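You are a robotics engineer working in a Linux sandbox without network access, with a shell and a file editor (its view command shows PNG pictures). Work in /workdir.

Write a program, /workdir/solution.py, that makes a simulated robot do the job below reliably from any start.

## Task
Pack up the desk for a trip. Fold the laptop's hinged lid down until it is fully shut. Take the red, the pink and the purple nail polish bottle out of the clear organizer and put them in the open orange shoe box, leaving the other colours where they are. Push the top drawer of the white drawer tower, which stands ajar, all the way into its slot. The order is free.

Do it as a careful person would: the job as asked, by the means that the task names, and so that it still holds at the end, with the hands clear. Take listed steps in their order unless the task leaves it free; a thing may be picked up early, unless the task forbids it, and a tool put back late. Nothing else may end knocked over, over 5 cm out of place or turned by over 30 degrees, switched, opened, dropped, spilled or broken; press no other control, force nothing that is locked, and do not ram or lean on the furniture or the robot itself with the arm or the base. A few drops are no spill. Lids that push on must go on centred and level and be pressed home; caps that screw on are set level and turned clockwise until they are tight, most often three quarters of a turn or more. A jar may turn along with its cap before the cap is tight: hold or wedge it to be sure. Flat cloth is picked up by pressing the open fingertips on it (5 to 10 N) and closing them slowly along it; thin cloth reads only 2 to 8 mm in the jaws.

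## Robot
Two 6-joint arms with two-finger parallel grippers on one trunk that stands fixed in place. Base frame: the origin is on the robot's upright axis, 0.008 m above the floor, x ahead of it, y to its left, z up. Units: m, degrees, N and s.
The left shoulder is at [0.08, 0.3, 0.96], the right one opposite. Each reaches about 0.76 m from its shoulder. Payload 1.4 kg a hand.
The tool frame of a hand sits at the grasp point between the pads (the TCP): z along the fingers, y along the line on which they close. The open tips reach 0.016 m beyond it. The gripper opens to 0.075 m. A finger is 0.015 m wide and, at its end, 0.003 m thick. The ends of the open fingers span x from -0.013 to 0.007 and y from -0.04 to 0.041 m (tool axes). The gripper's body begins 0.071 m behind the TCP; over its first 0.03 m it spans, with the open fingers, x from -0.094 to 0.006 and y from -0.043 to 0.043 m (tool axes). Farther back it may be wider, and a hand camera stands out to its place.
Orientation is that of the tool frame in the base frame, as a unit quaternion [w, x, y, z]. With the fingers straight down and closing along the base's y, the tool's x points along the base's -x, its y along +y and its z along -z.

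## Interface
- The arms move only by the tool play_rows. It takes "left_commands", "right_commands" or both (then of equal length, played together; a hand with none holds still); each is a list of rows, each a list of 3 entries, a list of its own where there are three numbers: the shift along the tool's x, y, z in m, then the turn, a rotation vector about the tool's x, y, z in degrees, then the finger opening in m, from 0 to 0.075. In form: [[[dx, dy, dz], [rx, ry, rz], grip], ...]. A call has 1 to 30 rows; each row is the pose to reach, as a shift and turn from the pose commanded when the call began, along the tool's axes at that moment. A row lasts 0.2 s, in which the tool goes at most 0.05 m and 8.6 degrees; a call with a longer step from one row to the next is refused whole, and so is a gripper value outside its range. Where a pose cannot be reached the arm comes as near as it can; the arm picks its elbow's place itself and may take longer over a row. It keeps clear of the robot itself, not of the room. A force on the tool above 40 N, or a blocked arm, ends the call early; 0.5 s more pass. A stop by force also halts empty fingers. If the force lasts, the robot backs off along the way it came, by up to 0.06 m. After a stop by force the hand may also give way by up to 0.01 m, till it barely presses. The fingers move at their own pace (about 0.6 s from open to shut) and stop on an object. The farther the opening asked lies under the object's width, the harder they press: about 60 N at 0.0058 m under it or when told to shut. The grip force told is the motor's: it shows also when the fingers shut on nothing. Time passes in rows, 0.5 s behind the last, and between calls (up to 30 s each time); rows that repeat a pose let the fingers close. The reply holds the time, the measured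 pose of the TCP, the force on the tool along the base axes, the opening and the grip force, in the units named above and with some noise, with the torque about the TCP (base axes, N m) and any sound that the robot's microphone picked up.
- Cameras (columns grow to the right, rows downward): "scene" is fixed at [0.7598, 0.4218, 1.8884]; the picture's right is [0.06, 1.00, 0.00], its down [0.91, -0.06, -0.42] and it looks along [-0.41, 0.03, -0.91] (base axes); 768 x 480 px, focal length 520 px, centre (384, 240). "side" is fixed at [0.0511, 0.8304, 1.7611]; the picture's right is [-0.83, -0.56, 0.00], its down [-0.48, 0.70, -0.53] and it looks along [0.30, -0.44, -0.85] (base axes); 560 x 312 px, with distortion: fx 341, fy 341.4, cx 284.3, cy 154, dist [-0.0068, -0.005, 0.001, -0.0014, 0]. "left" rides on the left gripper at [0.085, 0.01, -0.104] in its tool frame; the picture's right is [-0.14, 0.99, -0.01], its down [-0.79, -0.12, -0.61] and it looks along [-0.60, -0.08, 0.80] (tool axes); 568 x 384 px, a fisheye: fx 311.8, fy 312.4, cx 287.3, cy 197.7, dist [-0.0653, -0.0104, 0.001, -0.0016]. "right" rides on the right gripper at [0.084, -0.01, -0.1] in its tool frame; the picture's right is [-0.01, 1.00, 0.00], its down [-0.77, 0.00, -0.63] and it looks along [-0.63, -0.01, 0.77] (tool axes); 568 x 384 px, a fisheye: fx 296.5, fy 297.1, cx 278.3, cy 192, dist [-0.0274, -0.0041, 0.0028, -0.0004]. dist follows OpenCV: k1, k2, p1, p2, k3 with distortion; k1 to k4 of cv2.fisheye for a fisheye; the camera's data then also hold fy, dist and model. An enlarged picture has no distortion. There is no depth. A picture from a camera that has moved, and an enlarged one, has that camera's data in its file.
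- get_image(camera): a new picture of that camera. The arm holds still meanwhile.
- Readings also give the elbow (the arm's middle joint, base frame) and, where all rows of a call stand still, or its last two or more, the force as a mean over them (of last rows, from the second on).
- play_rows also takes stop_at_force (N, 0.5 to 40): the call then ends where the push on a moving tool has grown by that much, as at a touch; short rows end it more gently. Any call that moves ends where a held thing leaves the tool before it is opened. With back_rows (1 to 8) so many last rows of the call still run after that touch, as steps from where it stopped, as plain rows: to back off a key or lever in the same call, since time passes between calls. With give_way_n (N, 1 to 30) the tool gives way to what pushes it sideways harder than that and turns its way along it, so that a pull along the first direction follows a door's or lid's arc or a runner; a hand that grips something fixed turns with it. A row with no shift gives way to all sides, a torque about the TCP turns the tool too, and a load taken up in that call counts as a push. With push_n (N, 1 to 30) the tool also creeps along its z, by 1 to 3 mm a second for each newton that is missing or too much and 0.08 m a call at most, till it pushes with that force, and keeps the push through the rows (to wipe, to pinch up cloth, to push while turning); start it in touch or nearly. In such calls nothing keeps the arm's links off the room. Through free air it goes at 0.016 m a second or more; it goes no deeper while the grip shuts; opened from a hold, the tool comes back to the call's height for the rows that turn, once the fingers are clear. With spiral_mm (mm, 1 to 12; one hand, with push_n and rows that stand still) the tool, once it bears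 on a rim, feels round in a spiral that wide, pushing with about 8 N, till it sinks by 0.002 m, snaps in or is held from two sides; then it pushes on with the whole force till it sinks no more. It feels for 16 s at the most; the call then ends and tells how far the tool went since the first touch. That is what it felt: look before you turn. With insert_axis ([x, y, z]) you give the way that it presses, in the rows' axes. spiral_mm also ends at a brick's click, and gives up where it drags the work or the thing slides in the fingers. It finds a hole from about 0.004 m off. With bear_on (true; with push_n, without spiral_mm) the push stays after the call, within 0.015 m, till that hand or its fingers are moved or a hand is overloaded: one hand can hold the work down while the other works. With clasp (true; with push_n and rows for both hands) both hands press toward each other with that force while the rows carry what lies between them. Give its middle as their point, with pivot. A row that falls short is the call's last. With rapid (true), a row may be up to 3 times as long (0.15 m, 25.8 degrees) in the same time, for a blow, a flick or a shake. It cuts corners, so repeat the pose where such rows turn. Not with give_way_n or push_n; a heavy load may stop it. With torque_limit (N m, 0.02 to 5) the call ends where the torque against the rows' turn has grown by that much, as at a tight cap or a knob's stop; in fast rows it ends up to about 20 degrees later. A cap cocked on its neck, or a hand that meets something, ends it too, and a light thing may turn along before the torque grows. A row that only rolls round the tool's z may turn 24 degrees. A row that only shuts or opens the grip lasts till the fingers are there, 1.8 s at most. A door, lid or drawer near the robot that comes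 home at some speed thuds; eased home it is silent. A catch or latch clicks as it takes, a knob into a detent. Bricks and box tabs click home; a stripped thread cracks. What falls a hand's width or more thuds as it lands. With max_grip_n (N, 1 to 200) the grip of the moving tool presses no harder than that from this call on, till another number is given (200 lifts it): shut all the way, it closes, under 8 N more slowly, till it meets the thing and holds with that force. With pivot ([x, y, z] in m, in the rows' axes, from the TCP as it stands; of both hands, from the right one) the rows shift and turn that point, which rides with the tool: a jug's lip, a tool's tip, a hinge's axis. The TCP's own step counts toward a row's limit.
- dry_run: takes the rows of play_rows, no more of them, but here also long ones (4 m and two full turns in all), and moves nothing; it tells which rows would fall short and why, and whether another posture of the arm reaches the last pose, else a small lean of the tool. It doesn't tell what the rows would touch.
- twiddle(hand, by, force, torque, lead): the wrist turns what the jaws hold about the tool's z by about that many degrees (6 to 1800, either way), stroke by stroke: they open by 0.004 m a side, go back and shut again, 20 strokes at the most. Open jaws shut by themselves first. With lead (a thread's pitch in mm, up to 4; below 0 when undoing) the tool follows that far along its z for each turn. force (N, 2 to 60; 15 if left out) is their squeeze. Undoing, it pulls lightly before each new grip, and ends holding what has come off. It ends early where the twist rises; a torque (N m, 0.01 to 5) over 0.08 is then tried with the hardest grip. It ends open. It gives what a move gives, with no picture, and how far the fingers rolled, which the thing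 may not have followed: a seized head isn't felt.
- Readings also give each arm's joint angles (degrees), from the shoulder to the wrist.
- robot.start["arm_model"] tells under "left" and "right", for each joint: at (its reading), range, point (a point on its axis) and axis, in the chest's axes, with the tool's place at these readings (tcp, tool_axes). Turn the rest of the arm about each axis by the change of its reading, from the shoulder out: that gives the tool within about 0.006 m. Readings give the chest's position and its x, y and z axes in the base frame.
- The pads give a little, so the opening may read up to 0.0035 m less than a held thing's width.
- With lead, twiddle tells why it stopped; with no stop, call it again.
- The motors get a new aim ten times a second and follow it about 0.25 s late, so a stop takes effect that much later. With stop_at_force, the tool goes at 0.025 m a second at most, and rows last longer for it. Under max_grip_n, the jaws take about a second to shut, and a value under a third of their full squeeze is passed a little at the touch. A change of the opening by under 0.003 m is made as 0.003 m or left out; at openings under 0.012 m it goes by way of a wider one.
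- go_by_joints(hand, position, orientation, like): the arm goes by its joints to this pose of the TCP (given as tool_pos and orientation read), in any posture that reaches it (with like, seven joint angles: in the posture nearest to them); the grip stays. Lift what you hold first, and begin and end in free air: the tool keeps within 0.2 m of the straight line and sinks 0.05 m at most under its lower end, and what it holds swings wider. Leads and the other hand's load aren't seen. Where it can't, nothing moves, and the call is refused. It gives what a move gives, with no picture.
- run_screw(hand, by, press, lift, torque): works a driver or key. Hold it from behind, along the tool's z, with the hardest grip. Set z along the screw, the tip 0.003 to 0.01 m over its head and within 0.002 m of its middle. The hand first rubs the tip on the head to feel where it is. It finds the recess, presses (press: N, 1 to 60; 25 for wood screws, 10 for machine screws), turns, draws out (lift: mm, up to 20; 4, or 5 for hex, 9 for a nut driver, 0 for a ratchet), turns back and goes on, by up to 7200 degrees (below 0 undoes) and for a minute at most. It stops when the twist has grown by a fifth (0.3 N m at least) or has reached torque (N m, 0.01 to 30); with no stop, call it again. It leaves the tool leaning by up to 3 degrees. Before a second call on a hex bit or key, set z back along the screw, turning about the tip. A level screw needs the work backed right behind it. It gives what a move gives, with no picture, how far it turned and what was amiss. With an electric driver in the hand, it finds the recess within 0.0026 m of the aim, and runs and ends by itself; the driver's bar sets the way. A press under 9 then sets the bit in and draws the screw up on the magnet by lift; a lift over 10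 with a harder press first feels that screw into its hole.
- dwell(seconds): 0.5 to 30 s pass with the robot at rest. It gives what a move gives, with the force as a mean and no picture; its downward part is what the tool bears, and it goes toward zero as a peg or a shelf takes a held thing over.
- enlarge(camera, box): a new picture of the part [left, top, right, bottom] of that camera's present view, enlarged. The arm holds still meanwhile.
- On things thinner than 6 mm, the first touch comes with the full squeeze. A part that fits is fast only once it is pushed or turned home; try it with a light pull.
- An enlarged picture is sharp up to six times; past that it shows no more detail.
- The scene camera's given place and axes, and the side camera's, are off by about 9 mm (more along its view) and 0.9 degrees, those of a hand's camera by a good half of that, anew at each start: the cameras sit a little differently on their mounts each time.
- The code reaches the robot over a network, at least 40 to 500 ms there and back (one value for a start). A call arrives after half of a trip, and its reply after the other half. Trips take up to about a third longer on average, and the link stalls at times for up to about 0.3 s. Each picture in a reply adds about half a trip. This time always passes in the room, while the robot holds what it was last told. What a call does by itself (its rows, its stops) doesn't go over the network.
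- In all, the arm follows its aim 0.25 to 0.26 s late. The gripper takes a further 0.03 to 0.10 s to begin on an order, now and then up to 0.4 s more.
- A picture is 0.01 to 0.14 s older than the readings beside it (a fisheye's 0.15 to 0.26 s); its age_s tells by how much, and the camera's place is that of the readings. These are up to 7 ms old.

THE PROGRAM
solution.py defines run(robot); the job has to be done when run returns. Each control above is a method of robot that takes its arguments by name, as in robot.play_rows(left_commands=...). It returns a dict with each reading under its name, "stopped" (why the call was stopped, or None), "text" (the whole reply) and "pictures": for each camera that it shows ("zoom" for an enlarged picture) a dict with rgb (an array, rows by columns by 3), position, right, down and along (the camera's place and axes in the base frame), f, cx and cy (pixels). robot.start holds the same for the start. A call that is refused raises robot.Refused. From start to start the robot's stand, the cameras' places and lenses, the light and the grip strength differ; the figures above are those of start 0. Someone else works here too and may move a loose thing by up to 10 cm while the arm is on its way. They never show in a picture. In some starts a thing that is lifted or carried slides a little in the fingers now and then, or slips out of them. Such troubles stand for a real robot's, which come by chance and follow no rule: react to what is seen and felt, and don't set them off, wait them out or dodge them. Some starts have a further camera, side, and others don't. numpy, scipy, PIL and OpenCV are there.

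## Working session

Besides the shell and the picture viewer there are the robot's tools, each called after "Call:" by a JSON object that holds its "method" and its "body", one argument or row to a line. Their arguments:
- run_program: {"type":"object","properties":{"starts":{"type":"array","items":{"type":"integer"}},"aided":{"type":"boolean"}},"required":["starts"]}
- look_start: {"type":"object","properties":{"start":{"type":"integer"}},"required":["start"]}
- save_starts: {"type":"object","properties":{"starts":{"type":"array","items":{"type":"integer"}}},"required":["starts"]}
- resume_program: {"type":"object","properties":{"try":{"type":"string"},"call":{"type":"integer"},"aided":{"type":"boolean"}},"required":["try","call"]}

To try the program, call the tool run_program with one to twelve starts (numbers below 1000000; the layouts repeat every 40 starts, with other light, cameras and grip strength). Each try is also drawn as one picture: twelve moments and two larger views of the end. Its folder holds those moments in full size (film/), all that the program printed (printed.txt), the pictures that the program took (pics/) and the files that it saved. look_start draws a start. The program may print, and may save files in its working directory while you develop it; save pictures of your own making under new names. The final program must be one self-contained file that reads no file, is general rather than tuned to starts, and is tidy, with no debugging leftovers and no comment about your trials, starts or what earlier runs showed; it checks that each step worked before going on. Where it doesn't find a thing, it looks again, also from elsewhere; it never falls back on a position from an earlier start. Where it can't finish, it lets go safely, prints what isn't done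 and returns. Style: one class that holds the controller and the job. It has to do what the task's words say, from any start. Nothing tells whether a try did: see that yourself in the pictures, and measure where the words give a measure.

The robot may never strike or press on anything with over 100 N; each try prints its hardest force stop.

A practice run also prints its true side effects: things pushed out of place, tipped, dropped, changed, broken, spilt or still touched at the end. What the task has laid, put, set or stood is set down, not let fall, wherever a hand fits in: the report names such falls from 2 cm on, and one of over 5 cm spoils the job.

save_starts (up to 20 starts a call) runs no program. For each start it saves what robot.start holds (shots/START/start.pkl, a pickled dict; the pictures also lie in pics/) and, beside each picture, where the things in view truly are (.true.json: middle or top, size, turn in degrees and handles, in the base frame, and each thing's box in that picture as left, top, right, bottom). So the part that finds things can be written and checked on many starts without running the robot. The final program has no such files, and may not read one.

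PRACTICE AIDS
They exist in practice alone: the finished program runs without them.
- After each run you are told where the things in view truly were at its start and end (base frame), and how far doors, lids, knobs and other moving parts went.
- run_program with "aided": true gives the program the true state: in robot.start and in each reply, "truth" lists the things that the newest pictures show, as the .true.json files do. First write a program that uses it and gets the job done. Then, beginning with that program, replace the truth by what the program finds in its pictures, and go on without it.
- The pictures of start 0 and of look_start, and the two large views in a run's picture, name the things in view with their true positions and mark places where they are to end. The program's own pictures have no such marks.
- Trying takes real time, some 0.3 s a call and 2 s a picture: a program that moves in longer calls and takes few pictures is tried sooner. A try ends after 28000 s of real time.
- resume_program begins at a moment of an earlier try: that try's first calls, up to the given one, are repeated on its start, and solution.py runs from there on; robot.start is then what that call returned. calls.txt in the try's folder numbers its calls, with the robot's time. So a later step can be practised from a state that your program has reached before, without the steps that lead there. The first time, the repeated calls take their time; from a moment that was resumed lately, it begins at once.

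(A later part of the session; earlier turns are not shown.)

```bash
cd /workdir && cat dev/parts/d_see.py dev/parts/e_find.py dev/z_dev.py dev/lg dev/build.sh
```

```text
    # ------------------------------------------------------------------ seeing

    def picture(self, camera, box=None):
        """A new picture, with what the hand or the lens's rim hides blanked out."""
        if box is None:
            view = dict(self.robot.get_image(camera=camera)["pictures"][camera])
        else:
            view = dict(self.robot.enlarge(camera=camera, box=box)["pictures"]["zoom"])
        axes = np.column_stack([view["right"], view["down"], view["along"]])
        view["name"], view["pose"] = camera, frame(view["position"], turn_of(axes))
        view["log"] = cv2.GaussianBlur(np.log(view["rgb"].astype(np.float32) + 20), (0, 0), 0.8)
        if camera in self.opening:
            view["reading"] = self.reading(camera)
            view["pose"] = np.linalg.inv(view["reading"]) @ view["pose"]
            view["whole"] = view["log"].copy()
            view["log"][self.blind_spots(view)] = np.nan
        return view

    def blind_spots(self, view):
        hand = view["name"]
        rows, columns = np.indices(view["rgb"].shape[:2])
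        rim = np.hypot(columns - view["cx"], rows - view["cy"]) > 0.8 * view["f"]
        mask = (rim & (cv2.blur(view["rgb"], (5, 5)).max(2) < 14)).astype(np.uint8)
        camera = view["pose"] @ frame(*self.world[hand + " mount"].reshape(2, 3))
        finger = np.array([*FINGER_INNER, *FINGER_OUTER, (0.007, 0.024, -0.055),
                           (0.007, 0.024, -0.071), (0.007, 0, -0.071), (-0.095, 0, -0.05)])
        finger[:, 1] += self.state[hand + "_grip_width"] / 2
        plate = list(itertools.product((-0.094, 0.006), (-0.045, 0, 0.045), (-0.06, -0.1)))
        for part in (finger, finger * (1, -1, 1), plate):
            hull = cv2.convexHull(project(view, within(camera, part)).astype(np.int32))
            cv2.fillConvexPoly(mask, hull, 1)
        return cv2.dilate(mask, np.ones((7, 7), np.uint8)) > 0

    def camera_pose(self, view, world):
        name = view["name"]
        if name in self.opening:
            mount = view["pose"] @ frame(*world[name + " mount"].reshape(2, 3))
            return self.corrected(name, view["reading"], world) @ mount
        error = frame(*world[name].reshape(2, 3))
        return np.linalg.inv(self.desk_pose(world)) @ view["pose"] @ error

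    def outlines(self, names, view, world, eye):
        """One outline for each of the named things."""
        fixed = {"furniture": furniture_outline, "drawer": drawer_outline,
                 "box": box_outline, "laptop": laptop_outline}
        for name in names:
            if name in fixed:
                yield fixed[name](world, eye)
            elif name == "fingers":
                hand = self.corrected(view["name"], view["reading"], world)
                yield placed(hand, fingers_outline(self.state[view["name"] + "_grip_width"]))
            else:
                yield bottle_outline(world, eye, name)

    def fit(self, view, names, doubts, search=True, world=None):
        """Fit the named things' outlines to a picture.

        doubts gives the standard deviations of the entries of the world that may change.
        Returns the fitted world and, for each thing, the share of its edges that matched.
        """
        start = world or self.world
        sigmas = np.concatenate(list(doubts.values()))
        free = np.eye(len(sigmas))[sigmas > 0] * sigmas
        cuts = np.cumsum([len(doubt) for doubt in doubts.values()])

        def shifted(shift):
            parts = np.split(shift @ free, cuts[:-1])
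            return {**start, **{key: start[key] + part for key, part in zip(doubts, parts)}}

        def traced(shift):
            trial = shifted(shift)
            camera = self.camera_pose(view, trial)
            edges = list(self.outlines(names, view, trial, camera[:3, 3]))
            return trace(view, camera, np.concatenate(edges)), [len(e) for e in edges]

        def motion_at(shift, pixels):
            nudged = np.array([traced(shift + 1e-5 * e)[0][0] for e in np.eye(len(shift))])
            return np.where(np.abs(nudged - pixels) < 0.05, nudged - pixels, 0) / 1e-5

        def refined(shift, reaches):
            for reach in reaches:
                (pixels, normals, steps), _ = traced(shift)
                offset, found, _ = nearest_edges(view, pixels, normals, steps, reach)
                slope = (motion_at(shift, pixels) * normals).sum(2)
                change = np.zeros(len(shift))
                for slack in np.geomspace(reach, max(reach / 3, 1.0), 5):
                    weight = found / (1 + ((offset - change @ slope) / slack) ** 2) ** 2 / slack ** 2
                    change = np.linalg.solve((slope * weight) @ slope.T + 4 * np.eye(len(shift)),
                                             (slope * weight) @ offset - 4 * shift)
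                shift = shift + change
            lines, counts = traced(shift)
            offset, found, visible = nearest_edges(view, *lines, 2)
            merit = (found * np.exp(-0.5 * offset ** 2)).sum() - 0.5 * shift @ shift
            owner = np.repeat(names, counts)
            shares = {name: found[owner == name].sum() / max(visible[owner == name].sum(), 20)
                      for name in names}
            return merit, shift, shares

        seeds = [np.zeros(len(free))]
        if search:
            lines, _ = traced(seeds[0])
            seeds += likely_shifts(view, *lines, motion_at(seeds[0], lines[0]), 5)
        _, shift, _ = max((refined(seed, (7, 4, 3)) for seed in seeds), key=lambda r: r[0])
        _, shift, shares = refined(shift, (3, 2, 2))
        return shifted(shift), shares

    def guess_desks(self, view, count=4):
        """Rough places for the furniture: pale tops with coloured floor in front of them."""
        cell, half, yaws = 0.01, 70, range(-90, 91, 3)
        x, y = np.meshgrid(np.arange(-0.6, 1.6, cell), np.arange(-1.3, 1.5, cell))
        ground = np.dstack([x, y, np.full_like(x, TOWER_HEIGHT)])
        plan = sample(view["log"], project(view, within(view["pose"], ground)))
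        pale = np.nan_to_num(np.clip((0.3 - (plan[..., 0] - plan[..., 2])) * 6, -1, 1))
        pale[(pale > 0) & (plan[..., 2] < np.log(130))] = 0
        around = np.dstack([*np.meshgrid(*[np.arange(-half, half + 1) * cell] * 2),
                            np.zeros((2 * half + 1,) * 2)])
        scores = []
        for yaw in yaws:
            u, v, _ = np.moveaxis(within(frame(turn=yaw * Z), around), 2, 0)
            tower, desk = ((u > x0) & (u < x1) & (v > y0) & (v < y1)
                           for x0, x1, y0, y1 in (TOWER_TOP, DESK_TOP))
            floor = ~tower & ~desk & (u > -0.15) & (u < 0.35) & (v > -0.25)
            pattern = 1.5 * tower + desk * (u < 0.2) * np.sign(v - 0.37) - floor
            scores.append(cv2.filter2D(pale, -1, pattern.astype(np.float32)))
        scores = np.array(scores) * (np.hypot(x, y) < 0.9)
        for _ in range(count):
            turn, *best = np.unravel_index(scores.argmax(), scores.shape)
            at = x[*best], y[*best]
            scores[:, np.hypot(x - at[0], y - at[1]) < 0.12] = 0
            yield np.array([*at, TOWER_HEIGHT, yaws[turn]])

    def adopt(self, fits, name, least):
        """Take over the best of some fits if enough of the thing's edges matched."""
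        world, shares = max(fits, key=lambda fit: fit[1][name], default=(None, {name: 0}))
        if shares[name] >= least:
            self.world = world
        return shares[name] >= least

    def find_desk(self, view):
        name = view["name"]
        if "drawer" in self.world:
            fits = [self.fit(view, ["furniture"], {name: (0.008, 0.008, 0.012, 0.7, 0.7, 0.7)})]
            return self.adopt(fits, "furniture", 0.5)
        doubts = {"desk": (0.025, 0.025, 0.01, 3), name: (0, 0, 0, 0.5, 0.5, 0.5)}
        fits = [self.fit(view, ["furniture"], doubts, world={**self.world, "desk": guess})
                for guess in self.guess_desks(view)]
        if not self.adopt(fits, "furniture", 0.6):
            return False
        return self.find_drawer(view, 0)

    def find_drawer(self, view, least=0.5):
        fits = [self.fit(view, ["drawer"], {"drawer": (0.01,)}, False, {**self.world, "drawer": out})
                for out in np.arange(0, 0.13, 0.007)[:, None]]
        return self.adopt(fits, "drawer", least)

    def find_box(self, view):
        if "box" in self.world:
            fits = [self.fit(view, ["box"], {"box": (0.003, 0.003, 0.5, 0.003)}, False)]
            if self.adopt(fits, "box", 0.7):
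                return True
            fits.append(self.fit(view, ["box"], {"box": (0.05, 0.05, 10, 0.003)}))
            return self.adopt(fits, "box", 0.45)
        fits = [self.fit(view, ["box"], {"box": (0.06, 0.06, 8, 0.05)},
                         world={**self.world, "box": np.array([0.25, y, 0, 1])})
                for y in np.arange(DESK_TOP[2] + 0.12, DESK_TOP[3], 0.15)]
        return self.adopt(fits, "box", 0.45)

    def in_box(self, place):
        inside = np.abs(within(box_pose(self.world), place)) / (BOX_SIZE * self.world["box"][3])
        return (inside[..., :2] < 0.5).all(-1)

    def ground(self, place):
        """Height of what a bottle at this place rests on."""
        if self.in_box(place):
            return DESK_LEVEL + BOX_WALL
        if place[1] > DESK_TOP[2]:
            return DESK_LEVEL
        near = any(np.linalg.norm((place - other)[:2]) < 0.07 for other in self.bystanders)
        return ORGANIZER_FLOOR * near

    def plan_view(self, view, image, level):
        """An image as it lies on a level plane over the tower and the desk, and its grid."""
        x, y = np.meshgrid(np.arange(-0.06, 0.6, 0.002), np.arange(-0.18, 0.74, 0.002))
        grid = np.dstack([x, y, np.full_like(x, level)])
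        pixels = project(view, within(self.camera_pose(view, self.world), grid))
        return np.nan_to_num(sample(image.astype(np.float32), pixels)), grid

    def find_bottle(self, view, name):
        """Look for a bottle, standing or lying, around each patch of its colour."""
        colour, dark = polish_mask(view, name), cap_mask(view)
        masks = np.dstack([colour + 0.5 * (dark & ~colour), dark]).astype(np.float32)
        plan, grid = self.plan_view(view, np.dstack([colour, dark]), 0.022)
        patches = cv2.GaussianBlur(plan, (0, 0), 4) - 1.5 * cv2.GaussianBlur(plan, (0, 0), 14)
        capped = cv2.dilate(patches[..., 1], np.ones((51, 51))) > 0.08
        carried = np.minimum(*(distance_to(block(*top, -1, 1), grid) for top in (TOWER_TOP, DESK_TOP)))
        fits = []
        for place in peaks(patches[..., 0] * capped * (carried < 0.011), grid, 0.1, 8):
            standing, *lying = resting_poses(place * (1, 1, 0) + self.ground(place) * Z)
            filled = [self.likeness(view, {**self.world, name: pose}, name, masks) for pose in lying]
            for pose, turn, favour in ((standing, 0, 1.0), (lying[np.argmax(filled)], 12, 0.7)):
                world, shares = self.fit(view, [name], {name: (0.006, 0.006, 0, 0, 0, turn)},
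                                         world={**self.world, name: pose})
                merit = favour * shares[name] * self.likeness(view, world, name, masks)
                fits.append((world, {name: merit}))
            if self.adopt(fits, name, 0.42):
                break
        return self.adopt(fits, name, 0.2)

    def likeness(self, view, world, name, masks):
        """How well a bottle's body and cap are filled by their two masks."""
        camera = np.linalg.inv(bottle_pose(world, name)) @ self.camera_pose(view, world)
        points = []
        for radius, foot, top, *_ in np.array([BOTTLE_BODY, BOTTLE_CAP]) * world["bottle size"]:
            across = np.array([-0.5, 0, 0.5]) * radius
            points.append(list(itertools.product(across, across, np.linspace(foot, top, 7)[1:-1])))
        return np.nan_to_num(sample(masks, project(view, within(camera, points)))).mean(1).diagonal().prod()

    def find_caps(self, view):
        """Note every bottle that stands on the tower, by its black cap."""
        dark = cap_mask(view)
        levels = ORGANIZER_FLOOR + np.linspace(*BOTTLE_CAP[1:3], 4) * self.world["bottle size"]
        plans, (grid, *_) = zip(*(self.plan_view(view, dark, level) for level in levels))
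        plan = np.mean(plans, axis=0)
        caps = cv2.GaussianBlur(plan, (0, 0), 2) - cv2.GaussianBlur(plan, (0, 0), 10)
        caps *= distance_to(block(*TOWER_TOP, 0, 1), grid) < -0.01
        self.bystanders = [np.array([x, y, ORGANIZER_FLOOR]) for x, y, _ in peaks(caps, grid, 0.4, 14)]

    def close_up(self, view, region):
        """An enlarged picture of the part of a view that holds a block."""
        pose, half, _ = region
        corners = apply(pose, list(itertools.product((-1, 1), repeat=3)) * half)
        pixels = project(view, within(self.camera_pose(view, self.world), corners))
        size = np.array(view["rgb"].shape[1::-1])
        low = np.clip(pixels.min(0), 0, size - 60)
        high = np.clip(pixels.max(0), low + 60, size)
        return self.picture(view["name"], np.concatenate([low, high]).astype(int).tolist())

    def overviews(self):
        """Pictures of the fixed cameras in which the furniture and the box were found."""
        for camera in ("scene", "side"):
            if camera in self.robot.start["pictures"]:
                view = self.picture(camera)
                if camera in self.located or self.find_desk(view):
                    self.located.add(camera)
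                    if self.find_box(view):
                        yield view

    def vantages(self):
        """Pictures in which to look for bottles, the handiest first."""
        for count, view in enumerate(self.overviews()):
            tower = self.close_up(view, block(*TOWER_TOP, 0, BOTTLE_HEIGHT))
            if count == 0:
                self.find_caps(tower)
            yield tower
            yield self.close_up(view, block(-0.2, 0.2, -0.2, 0.2, 0, 0.1, box_pose(self.world)))
        if "box" not in self.world:
            raise RuntimeError("the desk and the shoe box were not found")
        yield self.inspect(["left"], apply(box_pose(self.world), -0.07 * X), 0.3)
        yield self.inspect(SHOULDERS, (0.12, 0.05, 0), 0.26)

    def survey(self):
        """With the arms out of the way, find the box and the bottles anew."""
        missing = list(POLISH)
        for view in self.vantages():
            missing = [name for name in missing if not self.find_bottle(view, name)]
            if not missing:
                break
        self.world = {key: value for key, value in self.world.items() if key not in missing}
        for name in POLISH.keys() & self.world.keys():
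            cap = apply(bottle_pose(self.world, name), 0.055 * Z)
            self.bystanders = [p for p in self.bystanders if np.linalg.norm((p - cap)[:2]) > 0.022]

    def inspect(self, hands, place, height, **things):
        """Look down at a place from in front of it with the hand that gets there best."""
        options = []
        for hand in hands:
            stances = np.concatenate([
                stances_at([apply(frame(place, yaw * Z), (-back, 0, 0)) * (1, 1, 0) + height * Z],
                           [yaw], range(10, 36, 5), HAND_CAMERA)
                for yaw in range(-30, 31, 15) for back in (0.16, 0.2, 0.24)])
            cost = self.rate(hand, stances, opening=WIDE)[0]
            cost += np.abs(stances[:, 3:5]) @ (0.002, 0.01) - stances[:, 0]
            options.append((cost.min(), hand, stances[cost.argmin()]))
        _, hand, stance = min(options)
        self.go(hand, stance)
        self.grip(hand, WIDE)
        return self.look(hand, **things)

    def look(self, hand, **things):
        """Find where a hand truly is by its camera; the things may shift within their doubts."""
        view = self.picture(hand)
        if self.opening[hand] == WIDE and self.mount_quality[hand] < 0.95:
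            doubts = {hand + " mount": (0.004, 0.004, 0.008, 0.3, 0.3, 0.3)}
            fit = self.fit({**view, "log": view["whole"]}, ["fingers"], doubts)
            if self.adopt([fit], "fingers", max(0.65, self.mount_quality[hand])):
                self.mount_quality[hand] = fit[1]["fingers"]
        doubts = {hand: np.repeat((0.007, 1.5) if hand in self.located else (0.02, 3.5), 3),
                  "box": (0.001, 0.001, 0.2, 0.004), "bottle size": (0.01,), **things}
        names = ["furniture", "box", *things]
        world, shares = self.fit(view, names, doubts)
        if shares["box"] < 0.45 and next(self.overviews(), None):
            world, shares = self.fit(view, names, doubts)
        if max(shares.values()) < 0.55 or any(shares[name] < 0.45 for name in things):
            raise RuntimeError(f"the {hand} camera does not show what was expected")
        self.world = world
        self.located.add(hand)
        return view



# ---- development wrapper
import pickle, time, traceback, os
np.set_printoptions(precision=3, suppress=True, linewidth=220)
class Dev(DeskPacker):
    def __init__(s, robot):
        super().__init__(robot); s.f = open('log.txt', 'w'); s.n = 0; s.rec = []; s.last = None; s.depth = 0; s.seen = {}
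    def say(s, *a):
        print(f"{s.state['time_s']:6.1f}", *a, file=s.f, flush=True)
    def play(s, hand, steps, **o):
        try: super().play(hand, steps, **o)
        finally:
            t = [l for l in s.state['text'].split('\n') if not l.startswith(('left', 'right', 'chest', 'time_s'))]
            s.say('    ', hand[0], len(steps), s.stance(hand)[:3], s.stance(hand)[3:].round(0), 'F', s.force(hand).round(0), 'g', s.state[hand + '_grip_width'], s.state['stopped'] or '', ' '.join(t)[:160])
    def flush(s):
        if s.last is None: return
        view, names = s.last; s.last = None; im = view['rgb'][:, :, ::-1].copy()
        try:
            w = s.world; names = [n for n in dict.fromkeys(names) if n == 'furniture' or n in w]
            if names:
                cam = s.camera_pose(view, w); l = trace(view, cam, np.concatenate(list(s.outlines(names, view, w, cam[:3, 3])))); _, f, vis = nearest_edges(view, *l, 2)
                for q, g, v in zip(l[0], f, vis):
                    if v: cv2.circle(im, (int(q[0]), int(q[1])), 1, (0, 255, 0) if g else (255, 0, 255), -1)
        except Exception as e: s.say('draw', e)
        if view['name'] in s.opening: im = im[::-1, ::-1].copy()
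        cv2.putText(im, str(s.n), (5, 22), 0, .8, (0, 255, 255), 2); cv2.imwrite(f'v{s.n:03d}.jpg', im)
    def picture(s, camera, box=None):
        s.flush(); v = super().picture(camera, box); s.n += 1; s.last = (v, [])
        s.rec.append(({k: x for k, x in v.items() if k not in ('log', 'whole')}, dict(s.world), {k: x for k, x in s.state.items() if k != 'pictures'}, dict(s.opening), list(s.bystanders), dict(s.held)))
        s.say('  pic', s.n, camera, box or ''); return v
    def fit(s, view, names, doubts, *a, **k):
        w, sh = super().fit(view, names, doubts, *a, **k)
        if s.last: s.last[1].extend(names)
        if len(names) > 1 or names == ['fingers']: s.say('   fit', {n: round(float(x), 2) for n, x in sh.items()}, *[f'{n}:{w[n]}' for n in doubts])
        return w, sh
    def adopt(s, fits, name, least):
        r = super().adopt(fits, name, least); s.say('   adopt', name, r, np.sort([f[1][name] for f in fits])[::-1][:4], s.world.get(name, '')); return r
    def route(s, hand, goal):
        t = time.time(); p = super().route(hand, goal); g = s.gaps(hand, p, loaded=hand in s.held)
        s.say('  route', hand, goal, 'n', len(p), 'gap', g.min().round(3), 'at', np.unravel_index(g.argmin(), g.shape)[0], 'obst', g.min(0).argmin(), 'of', g.shape[1], f'{time.time()-t:.1f}s'); return p
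def _wrap(n):
    def f(s, *a, **k):
        s.say('>', n, *[x for x in a if isinstance(x, str)]); t = time.time()
        try: r = getattr(DeskPacker, n)(s, *a, **k)
        except Exception as e: s.say('!!', n, repr(e)); raise
        if r is not None: s.say('<', n, r, f'{time.time()-t:.1f}s')
        return r
    setattr(Dev, n, f)
for _n in 'shut_laptop shut_drawer plan_transfer take_bottle put_bottle landing survey withdraw search_bottle take_lying'.split():
    if hasattr(DeskPacker, _n): _wrap(_n)
def run(robot):
    d = Dev(robot); t = time.time()
    try: d.pack_up()
    except Exception: print(traceback.format_exc()[-500:]); d.say(traceback.format_exc())
    d.flush(); pickle.dump(d.rec, open('rec.pkl', 'wb')); print('t', d.state['time_s'], round(time.time() - t), 'pics', d.n)
#!/bin/bash
sed -E 's/(left|right) joints allow[^]]*\]//; s/ bottle size:/ S/; s/  */ /g; s/\[ /[/g; s/ \]/]/g; s/([^0-9])0\./\1./g; s/ \. \. \.\]/]/g; s/\.([] ])/\1/g' "$@" | tr -d "'"
#!/bin/bash
# build.sh [dev]
cd /workdir/dev && cat parts/*.py > ../solution.py; [ "$1" = dev ] && cat z_dev.py >> ../solution.py; python3 -c "import ast;ast.parse(open('../solution.py').read())"
```

```bash
cd /workdir && cat dev/parts/b_geom.py dev/off.py dev/bundle.py
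```

```text
def frame(position=(0, 0, 0), turn=(0, 0, 0)):
    """A 4 x 4 pose from a position and a rotation vector in degrees."""
    pose = np.eye(4)
    pose[:3, :3] = cv2.Rodrigues(np.radians(np.asarray(turn, float)))[0]
    pose[:3, 3] = position
    return pose


def turn_of(pose):
    return Rotation.from_matrix(pose[:3, :3]).as_rotvec(degrees=True)


def apply(pose, points):
    return np.asarray(points, float) @ pose[:3, :3].T + pose[:3, 3]


def within(pose, points):
    """The points in the axes of a pose."""
    return (np.asarray(points, float) - pose[:3, 3]) @ pose[:3, :3]


def unit(vectors):
    return vectors / (np.linalg.norm(vectors, axis=-1, keepdims=True) + 1e-12)


def project(view, points):
    """Pixels of points that are given in the camera's axes."""
    radius = np.hypot(points[..., 0], points[..., 1]) + 1e-12
    angle = np.minimum(np.arctan2(radius, points[..., 2]), 1.3)
    bend = view.get("dist")
    if view.get("model") == "fisheye":
        spread = angle * np.polyval([*bend[::-1], 1], angle ** 2)
    else:
        spread = np.tan(angle)
        if bend is not None:
            spread = spread * np.polyval([bend[1], bend[0], 1], np.minimum(spread, 1.5) ** 2)
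    focal = np.array([view["f"], view.get("fy", view["f"])])
    return points[..., :2] * (spread / radius)[..., None] * focal + (view["cx"], view["cy"])


def sample(image, pixels):
    """Values of an image at a 2-D array of pixels; NaN beyond its border."""
    at = (pixels - 0.5).astype(np.float32)
    return cv2.remap(image, at[..., 0], at[..., 1], cv2.INTER_LINEAR, borderValue=(np.nan,) * 4)


# An outline is an array of edge points, each with four rows: its place, the direction
# along the edge, the direction to the inside and the colour step (zero where hidden).

def outline(places, along, inward, step):
    return np.stack(np.broadcast_arrays(places, along, inward, step), axis=1)


def straight(start, end, inward, step, count=12):
    span = np.subtract(end, start)
    shares = (np.arange(count)[:, None] + 0.5) / count
    return outline(start + shares * span, unit(span), inward, step)


def placed(pose, edges):
    edges = edges.copy()
    edges[:, :3] = edges[:, :3] @ pose[:3, :3].T
    edges[:, 0] += pose[:3, 3]
    return edges


def sides(x0, x1, y0, y1, z):
    """Front, back, right and left side of a level rectangle as (start, end, inward)."""
    a, b, c, d = np.array([[x0, y0, z], [x0, y1, z], [x1, y0, z], [x1, y1, z]])
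    return (a, b, X), (d, c, -X), (c, a, Y), (b, d, -Y)


def slab_side(side, thickness, eye, count):
    """A side of a pale board: its lower edge where the eye sees its face."""
    start, end, inward = side
    if (eye - start) @ inward < 0:
        return straight(start - thickness * Z, end - thickness * Z, inward + Z, PALE, count)
    return straight(start, end, inward, PALE, count)


def furniture_outline(world, eye):
    front, back, right, left = sides(*TOWER_TOP, 0.0)
    desk_front, _, desk_right, _ = sides(*DESK_TOP, DESK_LEVEL)
    return np.concatenate([
        slab_side(front, TOWER_SLAB, eye, 20), slab_side(back, 0.0, eye, 14),
        slab_side(right, 0.0, eye, 24), slab_side(left, 0.0, eye, 20),
        slab_side(desk_front, DESK_SLAB, eye, 50), slab_side(desk_right, DESK_SLAB, eye, 16)])


def drawer_outline(world, eye):
    face, back, half, top = DRAWER_FRONT
    x, z, radius, length = DRAWER_HANDLE
    out = world["drawer"][0]
    panel = sides(face - out, back - out, -0.9 * half, 0.9 * half, top)[1]
    bar = np.array([x - out, 0, z])
    across = radius * unit(np.cross(Y, eye - bar))
    return np.concatenate([straight(*panel, PALE * (out > back + 0.005), 20)] + [
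        straight(bar + side - length * Y, bar + side + length * Y, -unit(side), DARK)
        for side in (across, -across)])


def box_pose(world):
    x, y, yaw, _ = world["box"]
    return frame((x, y, DESK_LEVEL), yaw * Z)


def box_outline(world, eye):
    pose = box_pose(world)
    eye = within(pose, eye)
    length, width, height = BOX_SIZE * world["box"][3]
    front, back, right, left = sides(-length / 2, length / 2, -width / 2, width / 2, height)
    walls = front, left, back, right
    facing = [(eye - start) @ inward < 0 for start, _, inward in walls]
    edges = []
    for i, (start, end, inward) in enumerate(walls):
        foot = start - height * Z
        edges += [straight(start, end, -Z, ORANGE, 24),
                  straight(foot, end - height * Z, Z, ORANGE * facing[i], 16),
                  straight(start, foot, -unit(foot), ORANGE * (facing[i] != facing[i - 1]), 8)]
    return placed(pose, np.concatenate(edges))


def lid_pose(world, angle):
    """Axes of the lid at this opening: -x runs from the hinge to its free edge."""
    x, y, yaw, _ = world["laptop"]
    return frame((x, y, HINGE_LEVEL), yaw * Z) @ frame(turn=angle * Y)


def laptop_outline(world, eye):
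    edges = []
    for (near, far, half), angle, step in ((SCREEN, world["laptop"][3], TEAL), (KEYBOARD, 0, DARK)):
        panel = [straight(*side, step, 18) for side in sides(-far, -near, -half, half, -0.002)]
        edges.append(placed(lid_pose(world, angle), np.concatenate(panel)))
    return np.concatenate(edges)


def drum_outline(shape, eye, step):
    """Silhouette of an upright cylinder with rounded ends."""
    radius, foot, top, foot_round, top_round = shape
    bearing = np.arctan2(eye[1], eye[0])
    angles = bearing + (np.arange(20) + 0.5) * np.pi / 10
    radial = np.stack([np.cos(angles), np.sin(angles), 0 * angles], axis=1)
    along = radial[:, [1, 0, 2]] * (-1, 1, 0)
    edges = []
    for level, rounding, end in ((foot, foot_round, -1), (top, top_round, 1)):
        ring = (radius - rounding) * radial + (level - end * rounding) * Z
        sight = eye - ring
        outward = unit(radial * sight[:, 2:] - Z * (sight * radial).sum(1, keepdims=True))
        outward *= np.sign(sight[:, 2:])
        edges.append(outline(ring + rounding * outward, along, -outward,
                             step * (end * outward[:, 2:] > 0)))
    distance = np.hypot(eye[0], eye[1])
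    for side in (-1, 1):
        angle = bearing + side * np.arccos(radius / max(distance, radius))
        out = np.array([np.cos(angle), np.sin(angle), 0])
        edges.append(straight(radius * out + (foot + foot_round) * Z,
                              radius * out + (top - top_round) * Z,
                              -out, step * (distance > 0.2 * abs(eye[2])), 8))
    return np.concatenate(edges)


def bottle_pose(world, name):
    """A bottle's entry is its foot, then its tilt about x and y, then its heading."""
    foot, turn = world[name].reshape(2, 3)
    return frame(foot, turn * Z) @ frame(turn=turn * (1, 1, 0))


def bottle_outline(world, eye, name):
    pose, size, hue = bottle_pose(world, name), world["bottle size"][0], np.radians(POLISH[name][0])
    eye, step = within(pose, eye), 6 * np.array([np.cos(hue), np.sin(hue)]) @ CHROMA
    return placed(pose, np.concatenate([drum_outline(np.multiply(BOTTLE_BODY, size), eye, step),
                                        drum_outline(np.multiply(BOTTLE_CAP, size), eye, DARK)]))


def fingers_outline(opening):
    """The fingertips as the hand's camera sees them, in the tool frame."""
    edges = [straight(FINGER_INNER[0], FINGER_OUTER[0], -Z, DARK, 4)]
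    for corners, inward in ((FINGER_INNER, Y), (FINGER_OUTER, -Y)):
        edges += [straight(a, b, inward, DARK, 10) for a, b in itertools.pairwise(corners)]
    finger = placed(frame(opening / 2 * Y), np.concatenate(edges))
    mirrored = finger.copy()
    mirrored[:, :3, 1] *= -1
    return np.concatenate([finger, mirrored])


def trace(view, camera, edges):
    """Pixels, inward normals and colour steps of an outline seen from a camera's pose."""
    places = edges[:, 0]
    points = np.stack([places, places + 1e-4 * edges[:, 1], places + 1e-4 * edges[:, 2]])
    pixels, along, inward = project(view, within(camera, points))
    normals = unit(along - pixels)[:, ::-1] * (1, -1)
    normals *= np.sign((normals * (inward - pixels)).sum(1, keepdims=True))
    return pixels, normals, edges[:, 3]


def nearest_edges(view, pixels, normals, steps, reach):
    """Offset (px) to the fitting edge along each normal; whether there is one; visibility."""
    offsets = np.arange(-reach - 1.5, reach + 1.6, 0.5)
    strips = sample(view["log"], pixels[:, None] + normals[:, None] * offsets[:, None])
    level = (strips * steps[:, None]).sum(2)
    slope = level[:, 4:] - level[:, :-4]
    before, at, after = slope[:, :-2], slope[:, 1:-1], slope[:, 2:]
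    offsets = offsets[3:-3]
    peak = (at > before) & (at >= after) & (at > 0.15)
    merit = np.where(peak, np.minimum(at, 1.0), 0) * np.exp(-0.7 * (offsets / reach) ** 2)
    best = np.arange(len(pixels)), merit.argmax(1)
    found = peak[best]
    bend = np.minimum(before[best] - 2 * at[best] + after[best], -1e-6)
    offset = offsets[best[1]] + 0.25 * (before[best] - after[best]) / bend
    visible = np.isfinite(at[:, len(offsets) // 2]) & steps.any(1)
    return np.where(found, offset, 0), found, visible


def likely_shifts(view, pixels, normals, steps, motion, count):
    """Search for the parameter shifts (in sigmas) that lay an outline on the picture."""
    random = np.random.default_rng(0)
    used = steps.any(1)
    pixels, motion = pixels[used].astype(np.float32), motion[:, used].astype(np.float32)
    weights = (normals[used, :, None] * steps[used, None, :]).reshape(-1, 6).astype(np.float32)
    seen = np.isfinite(view["log"]).astype(np.float32)
    height, width = seen.shape[:2]
    shifts = random.normal(size=(6000, len(motion))) * 1.2
    for blur, scatter in ((6.0, 0.3), (4.0, 0.15), (2.5, 0.07), (2.0, None)):
        smooth = (cv2.GaussianBlur(np.nan_to_num(view["log"]), (0, 0), blur)
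                  / (cv2.GaussianBlur(seen, (0, 0), blur) + 1e-6))
        slopes = np.dstack([np.gradient(smooth, axis=k) * seen for k in (1, 0)]) * 2.5 * blur
        slopes[[0, -1]] = slopes[:, [0, -1]] = 0
        at = (pixels + np.tensordot(shifts.astype(np.float32), motion, 1)).astype(np.int32)
        met = slopes[at[..., 1].clip(0, height - 1), at[..., 0].clip(0, width - 1)]
        score = np.tanh(np.einsum("hnk,nk->hn", met, weights).clip(-0.2, None) / 2).sum(1)
        shifts = shifts[np.argsort(0.2 * (shifts ** 2).sum(1) - score)[:100]]
        if scatter:
            brood = shifts.repeat(30, axis=0)
            shifts = np.vstack([shifts, brood + scatter * random.normal(size=brood.shape)])
    chosen = []
    for shift in shifts:
        if all(np.median(np.abs(np.tensordot(shift - other, motion, 1))) > 1.5 for other in chosen):
            chosen.append(shift)
    return chosen[:count]



def balanced(view):
    """The picture's log(RGB) less that of its white surfaces."""
    pixels = view["log"][::4, ::4].reshape(-1, 3)
    pixels = pixels[pixels.max(1) < np.log(272)]
    pale = pixels.min(1) >= np.quantile(pixels.min(1), 0.8)
    return view["log"] - np.median(pixels[pale], axis=0)


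def polish_mask(view, name):
    hue, tolerance, least, most = POLISH[name]
    tint = balanced(view) @ CHROMA.T @ (1, 1j) * np.exp(-1j * np.radians(hue))
    return (np.abs(np.angle(tint, deg=True)) < tolerance) & (least < abs(tint)) & (abs(tint) < most)


def cap_mask(view):
    shade = balanced(view)
    return (shade.max(2) < -0.75) & (np.ptp(shade, axis=2) < 0.3)


def peaks(scores, grid, least, count):
    """The places of the highest scores, at least a bottle's width apart."""
    for _ in range(count):
        best = np.unravel_index(scores.argmax(), scores.shape)
        if scores[best] < least:
            break
        yield grid[best]
        scores = scores * (np.linalg.norm(grid - grid[best], axis=2) > 0.026)


def resting_poses(place):
    """Poses of a bottle whose body rests at a place: standing, then lying every way."""
    yield np.array([*place, 0, 0, 0])
    for heading in np.radians(np.arange(0, 360, 22.5)):
        axis = np.array([np.cos(heading), np.sin(heading), 0])
        foot = place + BOTTLE_BODY[0] * Z - BOTTLE_BODY[2] / 2 * axis
        yield np.array([*foot, 0, 90, np.degrees(heading)])

import sys,time;sys.path.insert(0,'/workdir')
import solution as S
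from common import *
from mont import mont
from eng import things
OLD=S.frame((.071,0,.095))
class Fake:
    class Refused(Exception):pass
    def __init__(s,st,pic=None): s.start=st;s.pic=pic or st
    def get_image(s,camera): return s.pic
    def enlarge(s,camera,box): return s.pic
def truedesk(t):
    D=deskframe(t)@OLD;return D,np.r_[D[:3,3],np.degrees(np.arctan2(D[1,0],D[0,0]))]
def show(J,view,names,w,k=1.0):
    cam=J.camera_pose(view,w);l=S.trace(view,cam,np.concatenate(list(J.outlines(names,view,w,cam[:3,3]))))
    off,f,vis=S.nearest_edges(view,*l,2)
    im=cv2.resize(view['rgb'][:,:,::-1],None,fx=k,fy=k,interpolation=cv2.INTER_CUBIC)
    for q,g,v in zip(l[0],f,vis):
        if v: cv2.circle(im,(int(q[0]*k),int(q[1]*k)),1,(0,255,0) if g else (255,0,255),-1)
    return im[::-1,::-1].copy() if view['name'] in('left','right') else im
import os
ALL=sorted(int(x) for x in os.listdir('/workdir/shots'))
from off import *
def getc(c): return np.array(getattr(S,c[0]),float).ravel()[c[1]]
def setc(c,v):
    a=np.array(getattr(S,c[0]),float);f=a.ravel().copy();f[c[1]]=v;setattr(S,c[0],f.reshape(a.shape) if a.ndim else float(f[0]))
def bundle(probs,consts,reaches=(4,3,2,2,2),slack=0.7):
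    """probs: list of dict(J, world(prior), doubts{key:sig}, obs=[(view,names,state,alias{worldkey:probkey})], x)"""
    c0=np.array([getc(c) for c in consts]);cs=np.array([c[2] for c in consts]);K=len(consts);cx=np.zeros(K)
    for reach in reaches:
        H=np.eye(K);g=-cx.copy();keep=[];tot=[]
        for p in probs:
            J=p['J'];idx=[(k,i,s) for k,d in p['doubts'].items() for i,s in enumerate(d) if s>0];N=len(idx)
            x=np.array([(p['w'][k][i]-p['prior'][k][i])/s for k,i,s in idx])
            A=np.zeros((N+K,N+K));b=np.zeros(N+K);A[:N,:N]=np.eye(N)*4;b[:N]=-4*x
            for view,names,state,alias in p['obs']:
                J.state=state
                def tr(w):
                    w={**w,**{a:w[k] for a,k in alias.items()}};cam=J.camera_pose(view,w);return S.trace(view,cam,np.concatenate(list(J.outlines(names,view,w,cam[:3,3]))))
                px,n,st=tr(p['w']);off,f,vis=S.nearest_edges(view,px,n,st,reach*view.get('k',1));M=np.zeros((N+K,len(px)))
                for j,(k,i,s) in enumerate(idx):
                    if '#' in k and k not in alias.values(): continue
                    w=dict(p['w']);w[k]=w[k].copy();w[k][i]+=1e-5*s;M[j]=((tr(w)[0]-px)*n).sum(1)*1e5
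                for j,c in enumerate(consts):
                    v=getc(c);setc(c,v+1e-5*c[2]);M[N+j]=((tr(p['w'])[0]-px)*n).sum(1)*1e5;setc(c,v)
                M[abs(M)>5000]=0;sl=max(slack,reach/3)*view.get('k',1);W=f/(1+(off/sl)**2)**2/sl**2
                A+=(M*W)@M.T;b+=(M*W)@off;tot.append(((f&(abs(off)<view.get('k',1))).sum(),vis.sum()))
            Ai=np.linalg.inv(A[:N,:N]);H+=A[N:,N:]-A[N:,:N]@Ai@A[:N,N:];g+=b[N:]-A[N:,:N]@Ai@b[:N];keep.append((idx,Ai,A[:N,N:],b[:N]))
        d=np.linalg.solve(H,g);cx+=d
        for c,v in zip(consts,c0+cx*cs): setc(c,v)
        for p,(idx,Ai,B,b) in zip(probs,keep):
            p['w']={k:np.array(v,float) for k,v in p['w'].items()}
            for (k,i,s),e in zip(idx,Ai@(b-B@d)): p['w'][k][i]+=e*s
        t=np.sum(tot,0);print('reach',reach,'inl',round(t[0]/t[1],3),end='; ')
    sd=np.sqrt(np.diag(np.linalg.inv(H)))*cs*2;print()
    for c,a,e in zip(consts,c0,sd): print(c[0],c[1],round(a,4),'->',round(getc(c),4),'+-',round(e,4))
def trueworld(J,t):
    D,d=truedesk(t);w=dict(J.world);w['desk']=d;Di=np.linalg.inv(D)
    b=[x for x in t if 'shoe' in x['name']][0];w['box']=np.r_[ap(Di,b['centre'])[:2],0,b['size'][0]/.31]
    l=[x for x in t if x['name']=='laptop lid'][0];w['laptop']=np.r_[ap(Di,l['pivot'])[:2],0,l['now']];w['drawer']=np.array([.05])
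    bs=[x for x in t if 'polish' in x['name']];P=ap(Di,[x['centre'] for x in bs]);h=np.mean([np.diff(x['foot_top_z'])[0] for x in bs]);w['bottle size']=np.array([h/S.BOTTLE_HEIGHT])
    top=np.argsort(-P[:,1])[:6];P=P[top]
    for k,n in enumerate(('red','pink','purple')):
        pr=P[2*k:2*k+2]
        if len(pr): w[n]=np.r_[pr[pr[:,0].argmin(),:2],.004,0,0,0]
    return w
import glob
def logs(pat='/workdir/runs/00[45]*/log.pkl'):
    for f in sorted(glob.glob(pat)):
        L=pickle.load(open(f,'rb'));s=L[0][1];J=S.DeskPacker(Fake(s));J.world=trueworld(J,alltruth(L));yield f.split('/')[-2],J,L[1:]
def view_of(J,e):
    tag,r,st=e;J.robot.pic=r;J.state=st;cam=tag.split(':')[1]
    v=J.picture(cam,None if cam in r['pictures'] else [0]);return v

def alltruth(L):
    t=[]
    for e in L:
        for x in things(e[1]) if 'truth' in e[1] else []:
            if not any(x['name']==y['name'] and np.linalg.norm(np.subtract(x['centre'],y['centre']))<.01 for y in t): t.append(x)
    return t
```

```bash
cd /workdir && ls runs/008_start3 | head -60 | tr '\n' ' '; echo; dev/lg runs/008_start3/log.txt | awk '/> shut_laptop/{f=1} f{print; n++} n>45{exit}' | cut -c1-170; echo ------; dev/lg runs/007_start2/log.txt | awk '/> shut_laptop/{f=1} f{print; n++} n>40{exit}' | cut -c1-170
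```

```text
calls.txt film film.png log.txt pics printed.txt rec.pkl solution.py v001.jpg v002.jpg v003.jpg v004.jpg v005.jpg v006.jpg v007.jpg v008.jpg v009.jpg v010.jpg v011.jpg v012.jpg v013.jpg v014.jpg v015.jpg v016.jpg v017.jpg v018.jpg v019.jpg v020.jpg v021.jpg v022.jpg v023.jpg v024.jpg v025.jpg v026.jpg v027.jpg v028.jpg v029.jpg v030.jpg v031.jpg v032.jpg v033.jpg v034.jpg v035.jpg v036.jpg v037.jpg v038.jpg v039.jpg v040.jpg v041.jpg v042.jpg 
 12.3 > shut_laptop
 12.3 route left [-.04 .49 .3  30 ] n 23 gap .023 at 13 obst 36 of 39 .3s
 20.3 l 17 [-.039 .489 .299] [- 30 ] F [1 -4 -4] g .075 
 20.3 pic 3 left 
 20.3 fit {fingers: .97} left mount:[.003 -.001 -.011 .017 .049 -.031]
 20.3 adopt fingers True [.966] 
 20.3 fit {furniture: .76, box: .91} left:[-.007 .002 -.011 4.439 2.399 -6.005] box:[.208 .26 -.217 .971] S[1]
 20.3 adopt laptop True [.849 .849 .849 .849] [.26 .549 .138 64.074]
 25.0 l 2 [-.045 .492 .288] [3 27 -7] F [- - -2] g .0 
 25.0 route left [.154 .508 .267 .138 35 ] n 13 gap .023 at 12 obst 12 of 41 .2s
 27.8 l 10 [.151 .51 .268] [ 35 -] F [-4 -2 -2] g .0 
 27.8 pic 4 left 
 27.8 fit {furniture: .34, box: .8, laptop: 1.0} left:[-.02 .006 -.014 2.655 2.614 -5.738] box:[.208 .26 -.228 .972] S[1] laptop:[.261 .549 -.231 64.095]
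 30.4 l 6 [.182 .511 .247] [ 36 1] F [ 1 2] g .0 
 31.4 l 2 [.18 .51 .241] [ 35 ] F [- 1 -] g .0 
 36.0 l 25 [.164 .519 .204] [-3 52 6] F [ -2 2] g .0 stopped in row 20 (left hand): the force on the tool passed its limit at 42 N (the readings are from after the stop);
 36.0 !! shut_laptop RuntimeError(the left arm was stopped: stopped in row 20 (left hand): the force on the tool passed its limit at 42 N (the readings are from after the
 36.0 > withdraw
 36.0 route left [-.155 .124 .268 -73.555 22.209 -4.732] n 31 gap -.006 at 0 obst 12 of 41 .4s
 41.8 l 24 [-.154 .122 .269] [-72 22 -7] F [-1 5 -6] g .0 stops so far: 1, the hardest at 42 N
 41.8 > survey
 41.8 pic 5 scene 
 41.8 adopt box True [.93] [.208 .26 -.222 .972]
 41.8 pic 6 scene [333, 338, 564, 480]
 41.8 adopt red False [.359 .107] [.196 .104 .004]
 41.8 adopt red True [.359 .107] [.196 .104 .004]
 41.8 adopt pink True [.579 .088] [.181 .06 .004]
 41.8 adopt pink True [.579 .088] [.181 .06 .004]
 41.8 adopt purple False [.383 .06] [.179 .022 .004]
 41.8 adopt purple True [.383 .06] [.179 .022 .004]
 41.8 > shut_drawer
 41.8 route right [-.141 -.058 .156 30 30 ] n 36 gap .017 at 35 obst 1 of 41 .4s
 49.0 r 24 [-.143 -.061 .159] [29 30 -] F [-6 1 -1] g .075 stops so far: 1, the hardest at 42 N
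 49.0 pic 7 right 
 49.0 fit {fingers: .94} right mount:[.004 -.006 .002 .059 .139 .184]
 49.0 adopt fingers True [.943] 
 49.0 fit {furniture: .65, box: .97} right:[-.011 .017 -.01 -1.982 3.464 -4.98] box:[.208 .261 -.218 .97] S[1]
 49.0 adopt drawer True [.977 .977 .977 .977] [.045]
 52.4 r 2 [-.152 -.044 .148] [35 27 -1] F [2 -1 ] g .0 stops so far: 1, the hardest at 42 N
 52.4 route right [-.114 -.012 -.127  55 ] n 35 gap .012 at 0 obst 1 of 41 .4s
 57.8 r 22 [-.117 -.01 -.128] [1 55 ] F [-2 - 5] g .0 stops so far: 1, the hardest at 42 N
 60.2 r 9 [-.061 -.011 -.145] [1 50 ] F [-15 -1 11] g .0 stops so far: 1, the hardest at 42 N
 61.3 r 2 [-.053 -.01 -.145] [1 50 ] F [-16 -2 10] g .0 stops so far: 1, the hardest at 42 N
 62.3 r 2 [-.044 -.01 -.145] [1 50 ] F [-16 -1 10] g .0 stops so far: 1, the hardest at 42 N
 63.4 r 2 [-.036 -.01 -.144] [1 50 ] F [-17 -2 11] g .0 stops so far: 1, the hardest at 42 N
 64.4 r 2 [-.028 -.01 -.144] [1 50 ] F [-16 -1 11] g .0 stops so far: 1, the hardest at 42 N
------
 6.2 > shut_laptop
 6.2 route left [-.04 .495 .3  20 ] n 24 gap .024 at 14 obst 33 of 35 .2s
 13.7 l 18 [-.043 .491 .3] [-1 20 -] F [-2 -4 -3] g .075 
 13.7 pic 3 left 
 13.7 fit {fingers: .73} left mount:[-.003  .008 -.021 -.041 .025]
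 13.7 adopt fingers True [.727] 
 13.7 fit {furniture: .65, box: .96} left:[-.006 .021 -.005 1.351 -1.396 1.737] box:[.211 .265 .041 1.008] S[1]
 13.7 adopt laptop True [.962 .962 .962 .962] [.263 .555 .008 77.868]
 18.0 l 2 [-.049 .513 .295] [-2 21 -1] F [-1 -1 -1] g .0 
 18.0 route left [.207 .515 .283 .008 37.5 ] n 16 gap .024 at 15 obst 12 of 37 .2s
 21.2 l 12 [.208 .519 .29] [ 38 1] F [6 2 5] g .0 
 21.2 pic 4 left 
 21.2 fit {furniture: .2, box: .5, laptop: 1.0} left:[-.006 .025 -.006 1.133 -.483 1.203] box:[.211 .264 .026 1.007] S[1] laptop:[.264 .556 .065 77.678]
 23.6 l 6 [.23 .515 .248] [ 37 -] F [1 1 2] g .0 
 24.6 l 2 [.237 .517 .236] [ 38 ] F [7 2 3] g .0 
 27.6 l 12 [.182 .512 .23] [-2 47 3] F [12 -1 6] g .0 
 27.6 pic 5 left 
 31.1 l 14 [.061 .518 .136] [1 28 ] F [4 -2 8] g .0 
 31.1 pic 6 left 
 33.5 l 8 [.043 .518 .054] [1 22 ] F [3 - 9] g .0 
 33.5 pic 7 left 
 34.6 l 2 [.043 .518 .049] [1 22 ] F [3 1 11] g .0 heard: thud
 35.6 l 2 [.043 .519 .048] [1 22 ] F [2  17] g .0 
 36.6 l 2 [.042 .518 .046] [1 23 ] F [-1 - 23] g .0 
 37.8 l 3 [.041 .518 .043] [1 22 ] F [-2 -2 28] g .0 
 37.8 pic 8 left 
 37.8 fit {furniture: .37, box: .53} left:[- .022 .003 1.142 -1.011 2.051] box:[.212 .264  1.006] S[1]
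 39.9 l 5 [.006 .5 .097] [1 10 -3] F [-1 -1 -2] g .0 
 39.9 pic 9 left 
 39.9 fit {furniture: .41, box: .97} left:[-.006 .017 -.006 1.568 -1.331 1.582] box:[.212 .265 -.019 1.007] S[1]
 39.9 > shut_drawer
 39.9 route left [-.009 .016 .193 -5 20 ] n 38 gap .035 at 37 obst 35 of 37 .4s
 46.0 l 24 [-.004 .018 .195] [-5 20 ] F [-3 6 -3] g .0 
 46.0 pic 10 left 
 46.0 fit {furniture: .96, box: 1.0} left:[-.003 .017 -.006 1.024 -.465 1.499] box:[.212 .265 .036 1.005] S[1]
 46.0 route left [-.119 .016 -.127 -5 55 ] n 31 gap .02 at 30 obst 36 of 37 .3s
 51.1 l 19 [-.122 .019 -.129] [-5 54 ] F [- 4 5] g .0 
 51.1 pic 11 left 
 53.6 l 9 [-.083 .015 -.135] [-10 52 3] F [-15 4 8] g .0 
 54.8 l 3 [-.077 .015 -.135] [-10 51 2] F [-16 5 8] g .0 
 56.0 l 3 [-.07 .015 -.136] [-10 51 3] F [-15 3 9] g .0 
```

```bash
cd /workdir && head -14 runs/008_start3/calls.txt | cut -c1-150; for s in 24 31 0; do echo -- $s; dev/lg runs/008_start$s/log.txt | awk '/pic 4 left/{f=1} f{print; n++} n>12{exit}' | cut -c1-130; done; ls runs/008_start3/film
```

```text
1 6.6 s play_rows
2 8.7 s play_rows
3 12.3 s play_rows
4 12.4 s get_image
5 14.9 s enlarge
6 20.3 s play_rows
7 20.5 s get_image
8 25.0 s play_rows
9 27.8 s play_rows
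10 28.0 s get_image
11 30.4 s play_rows
12 31.4 s play_rows
13 36.0 s play_rows
14 41.8 s play_rows
-- 24
 26.9 pic 4 left 
 26.9 fit {furniture: .21, box: .56, laptop: .97} left:[.015 .003 -.004 2.289 1.978 1.786] box:[.211 .263 -.341 1.067] S[1] laptop
 29.2 l 5 [.187 .513 .231] [- 47 -1] F [-5 -2 -3] g .0 
 30.5 l 3 [.186 .513 .24] [ 47 -] F [7 5 2] g .0 
 36.1 l 25 [.129 .526 .165] [-1 43 7] F [-7 -4 22] g .0 
 37.1 l 2 [.138 .532 .147] [-1 44 7] F [2  13] g .0 
 38.2 l 2 [.141 .533 .141] [-1 44 8] F [2  13] g .0 
 39.2 l 2 [.142 .534 .138] [-1 44 8] F [1 - 15] g .0 
 40.2 l 2 [.142 .534 .137] [-1 45 8] F [-1 -3 18] g .0 
 41.2 l 2 [.143 .535 .136] [-1 45 8] F [-3 -3 19] g .0 
 42.3 l 2 [.143 .535 .136] [-1 45 8] F [-5 -4 23] g .0 
 43.3 l 2 [.143 .535 .133] [-1 45 8] F [-7 -5 25] g .0 
 44.3 l 2 [.142 .535 .128] [-1 45 8] F [-9 -5 26] g .0 
-- 31
 23.9 pic 4 left 
 23.9 fit {furniture: .17, box: .66, laptop: .98} left:[-.011 .01 .003 -.449 1.042 1.496] box:[.213 .263 .143 .975] S[1] laptop:[.
 26.9 l 5 [.221 .515 .261] [ 68 -] F [3 1 1] g .0 
 33.8 l 30 [.142 .519 .141] [-1 45 3] F [3 -2 10] g .0 
 35.1 l 2 [.142 .519 .141] [-1 45 3] F [3 -1 10] g .0 
 36.4 l 2 [.146 .52 .136] [-1 46 3] F [3 - 12] g .0 
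 37.7 l 2 [.147 .52 .133] [-1 46 3] F [3 -1 13] g .0 
 39.0 l 2 [.147 .52 .133] [-1 46 3] F [1 -1 15] g .0 
 40.2 l 2 [.147 .52 .132] [-1 46 3] F [-1 -1 18] g .0 
 41.5 l 2 [.147 .52 .132] [-1 46 3] F [-4  20] g .0 
 42.8 l 2 [.147 .52 .131] [-2 46 3] F [-7 -2 22] g .0 
 44.1 l 2 [.148 .52 .13] [-2 47 3] F [-11 -2 23] g .0 
 45.5 l 2 [.146 .52 .125] [-2 46 3] F [-12 -3 26] g .0 
-- 0
 25.2 pic 4 left 
 25.2 fit {furniture: .42, box: .77, laptop: 1.0} left:[-.002 -.02 -.001 1.163 .876 -.709] box:[.209 .264 .278 1.049] S[1] laptop:
 28.3 l 5 [.186 .516 .248] [ 36 ] F [-1 - 2] g .0002 
 29.6 l 2 [.184 .514 .241] [- 35 -] F [-4 - -] g .0002 
 35.2 l 25 [.177 .521 .21] [-3 58 5] F [-5 -2 4] g .0002 stopped in row 24 (left hand): the force on the tool passed its limit at 
 35.2 !! shut_laptop RuntimeError(the left arm was stopped: stopped in row 24 (left hand): the force on the tool passed its limit 
 35.2 > withdraw
 35.2 route left [-.211 .159 .284 -79.077 24.122 -1.352] n 32 gap .003 at 0 obst 12 of 39 .3s
 41.5 l 25 [-.208 .157 .289] [-79 24 -4] F [- 3 -3] g .0002 stops so far: 1, the hardest at 51 N
 41.5 > survey
 41.5 pic 5 scene 
 41.5 adopt box True [.883] [.208 .265 .324 1.049]
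 41.5 pic 6 scene [228, 325, 481, 480]
00_0s.png
01_20s.png
02_42s.png
03_63s.png
04_82s.png
05_110s.png
06_131s.png
07_168s.png
08_198s.png
09_247s.png
10_284s.png
11_325s.png
```

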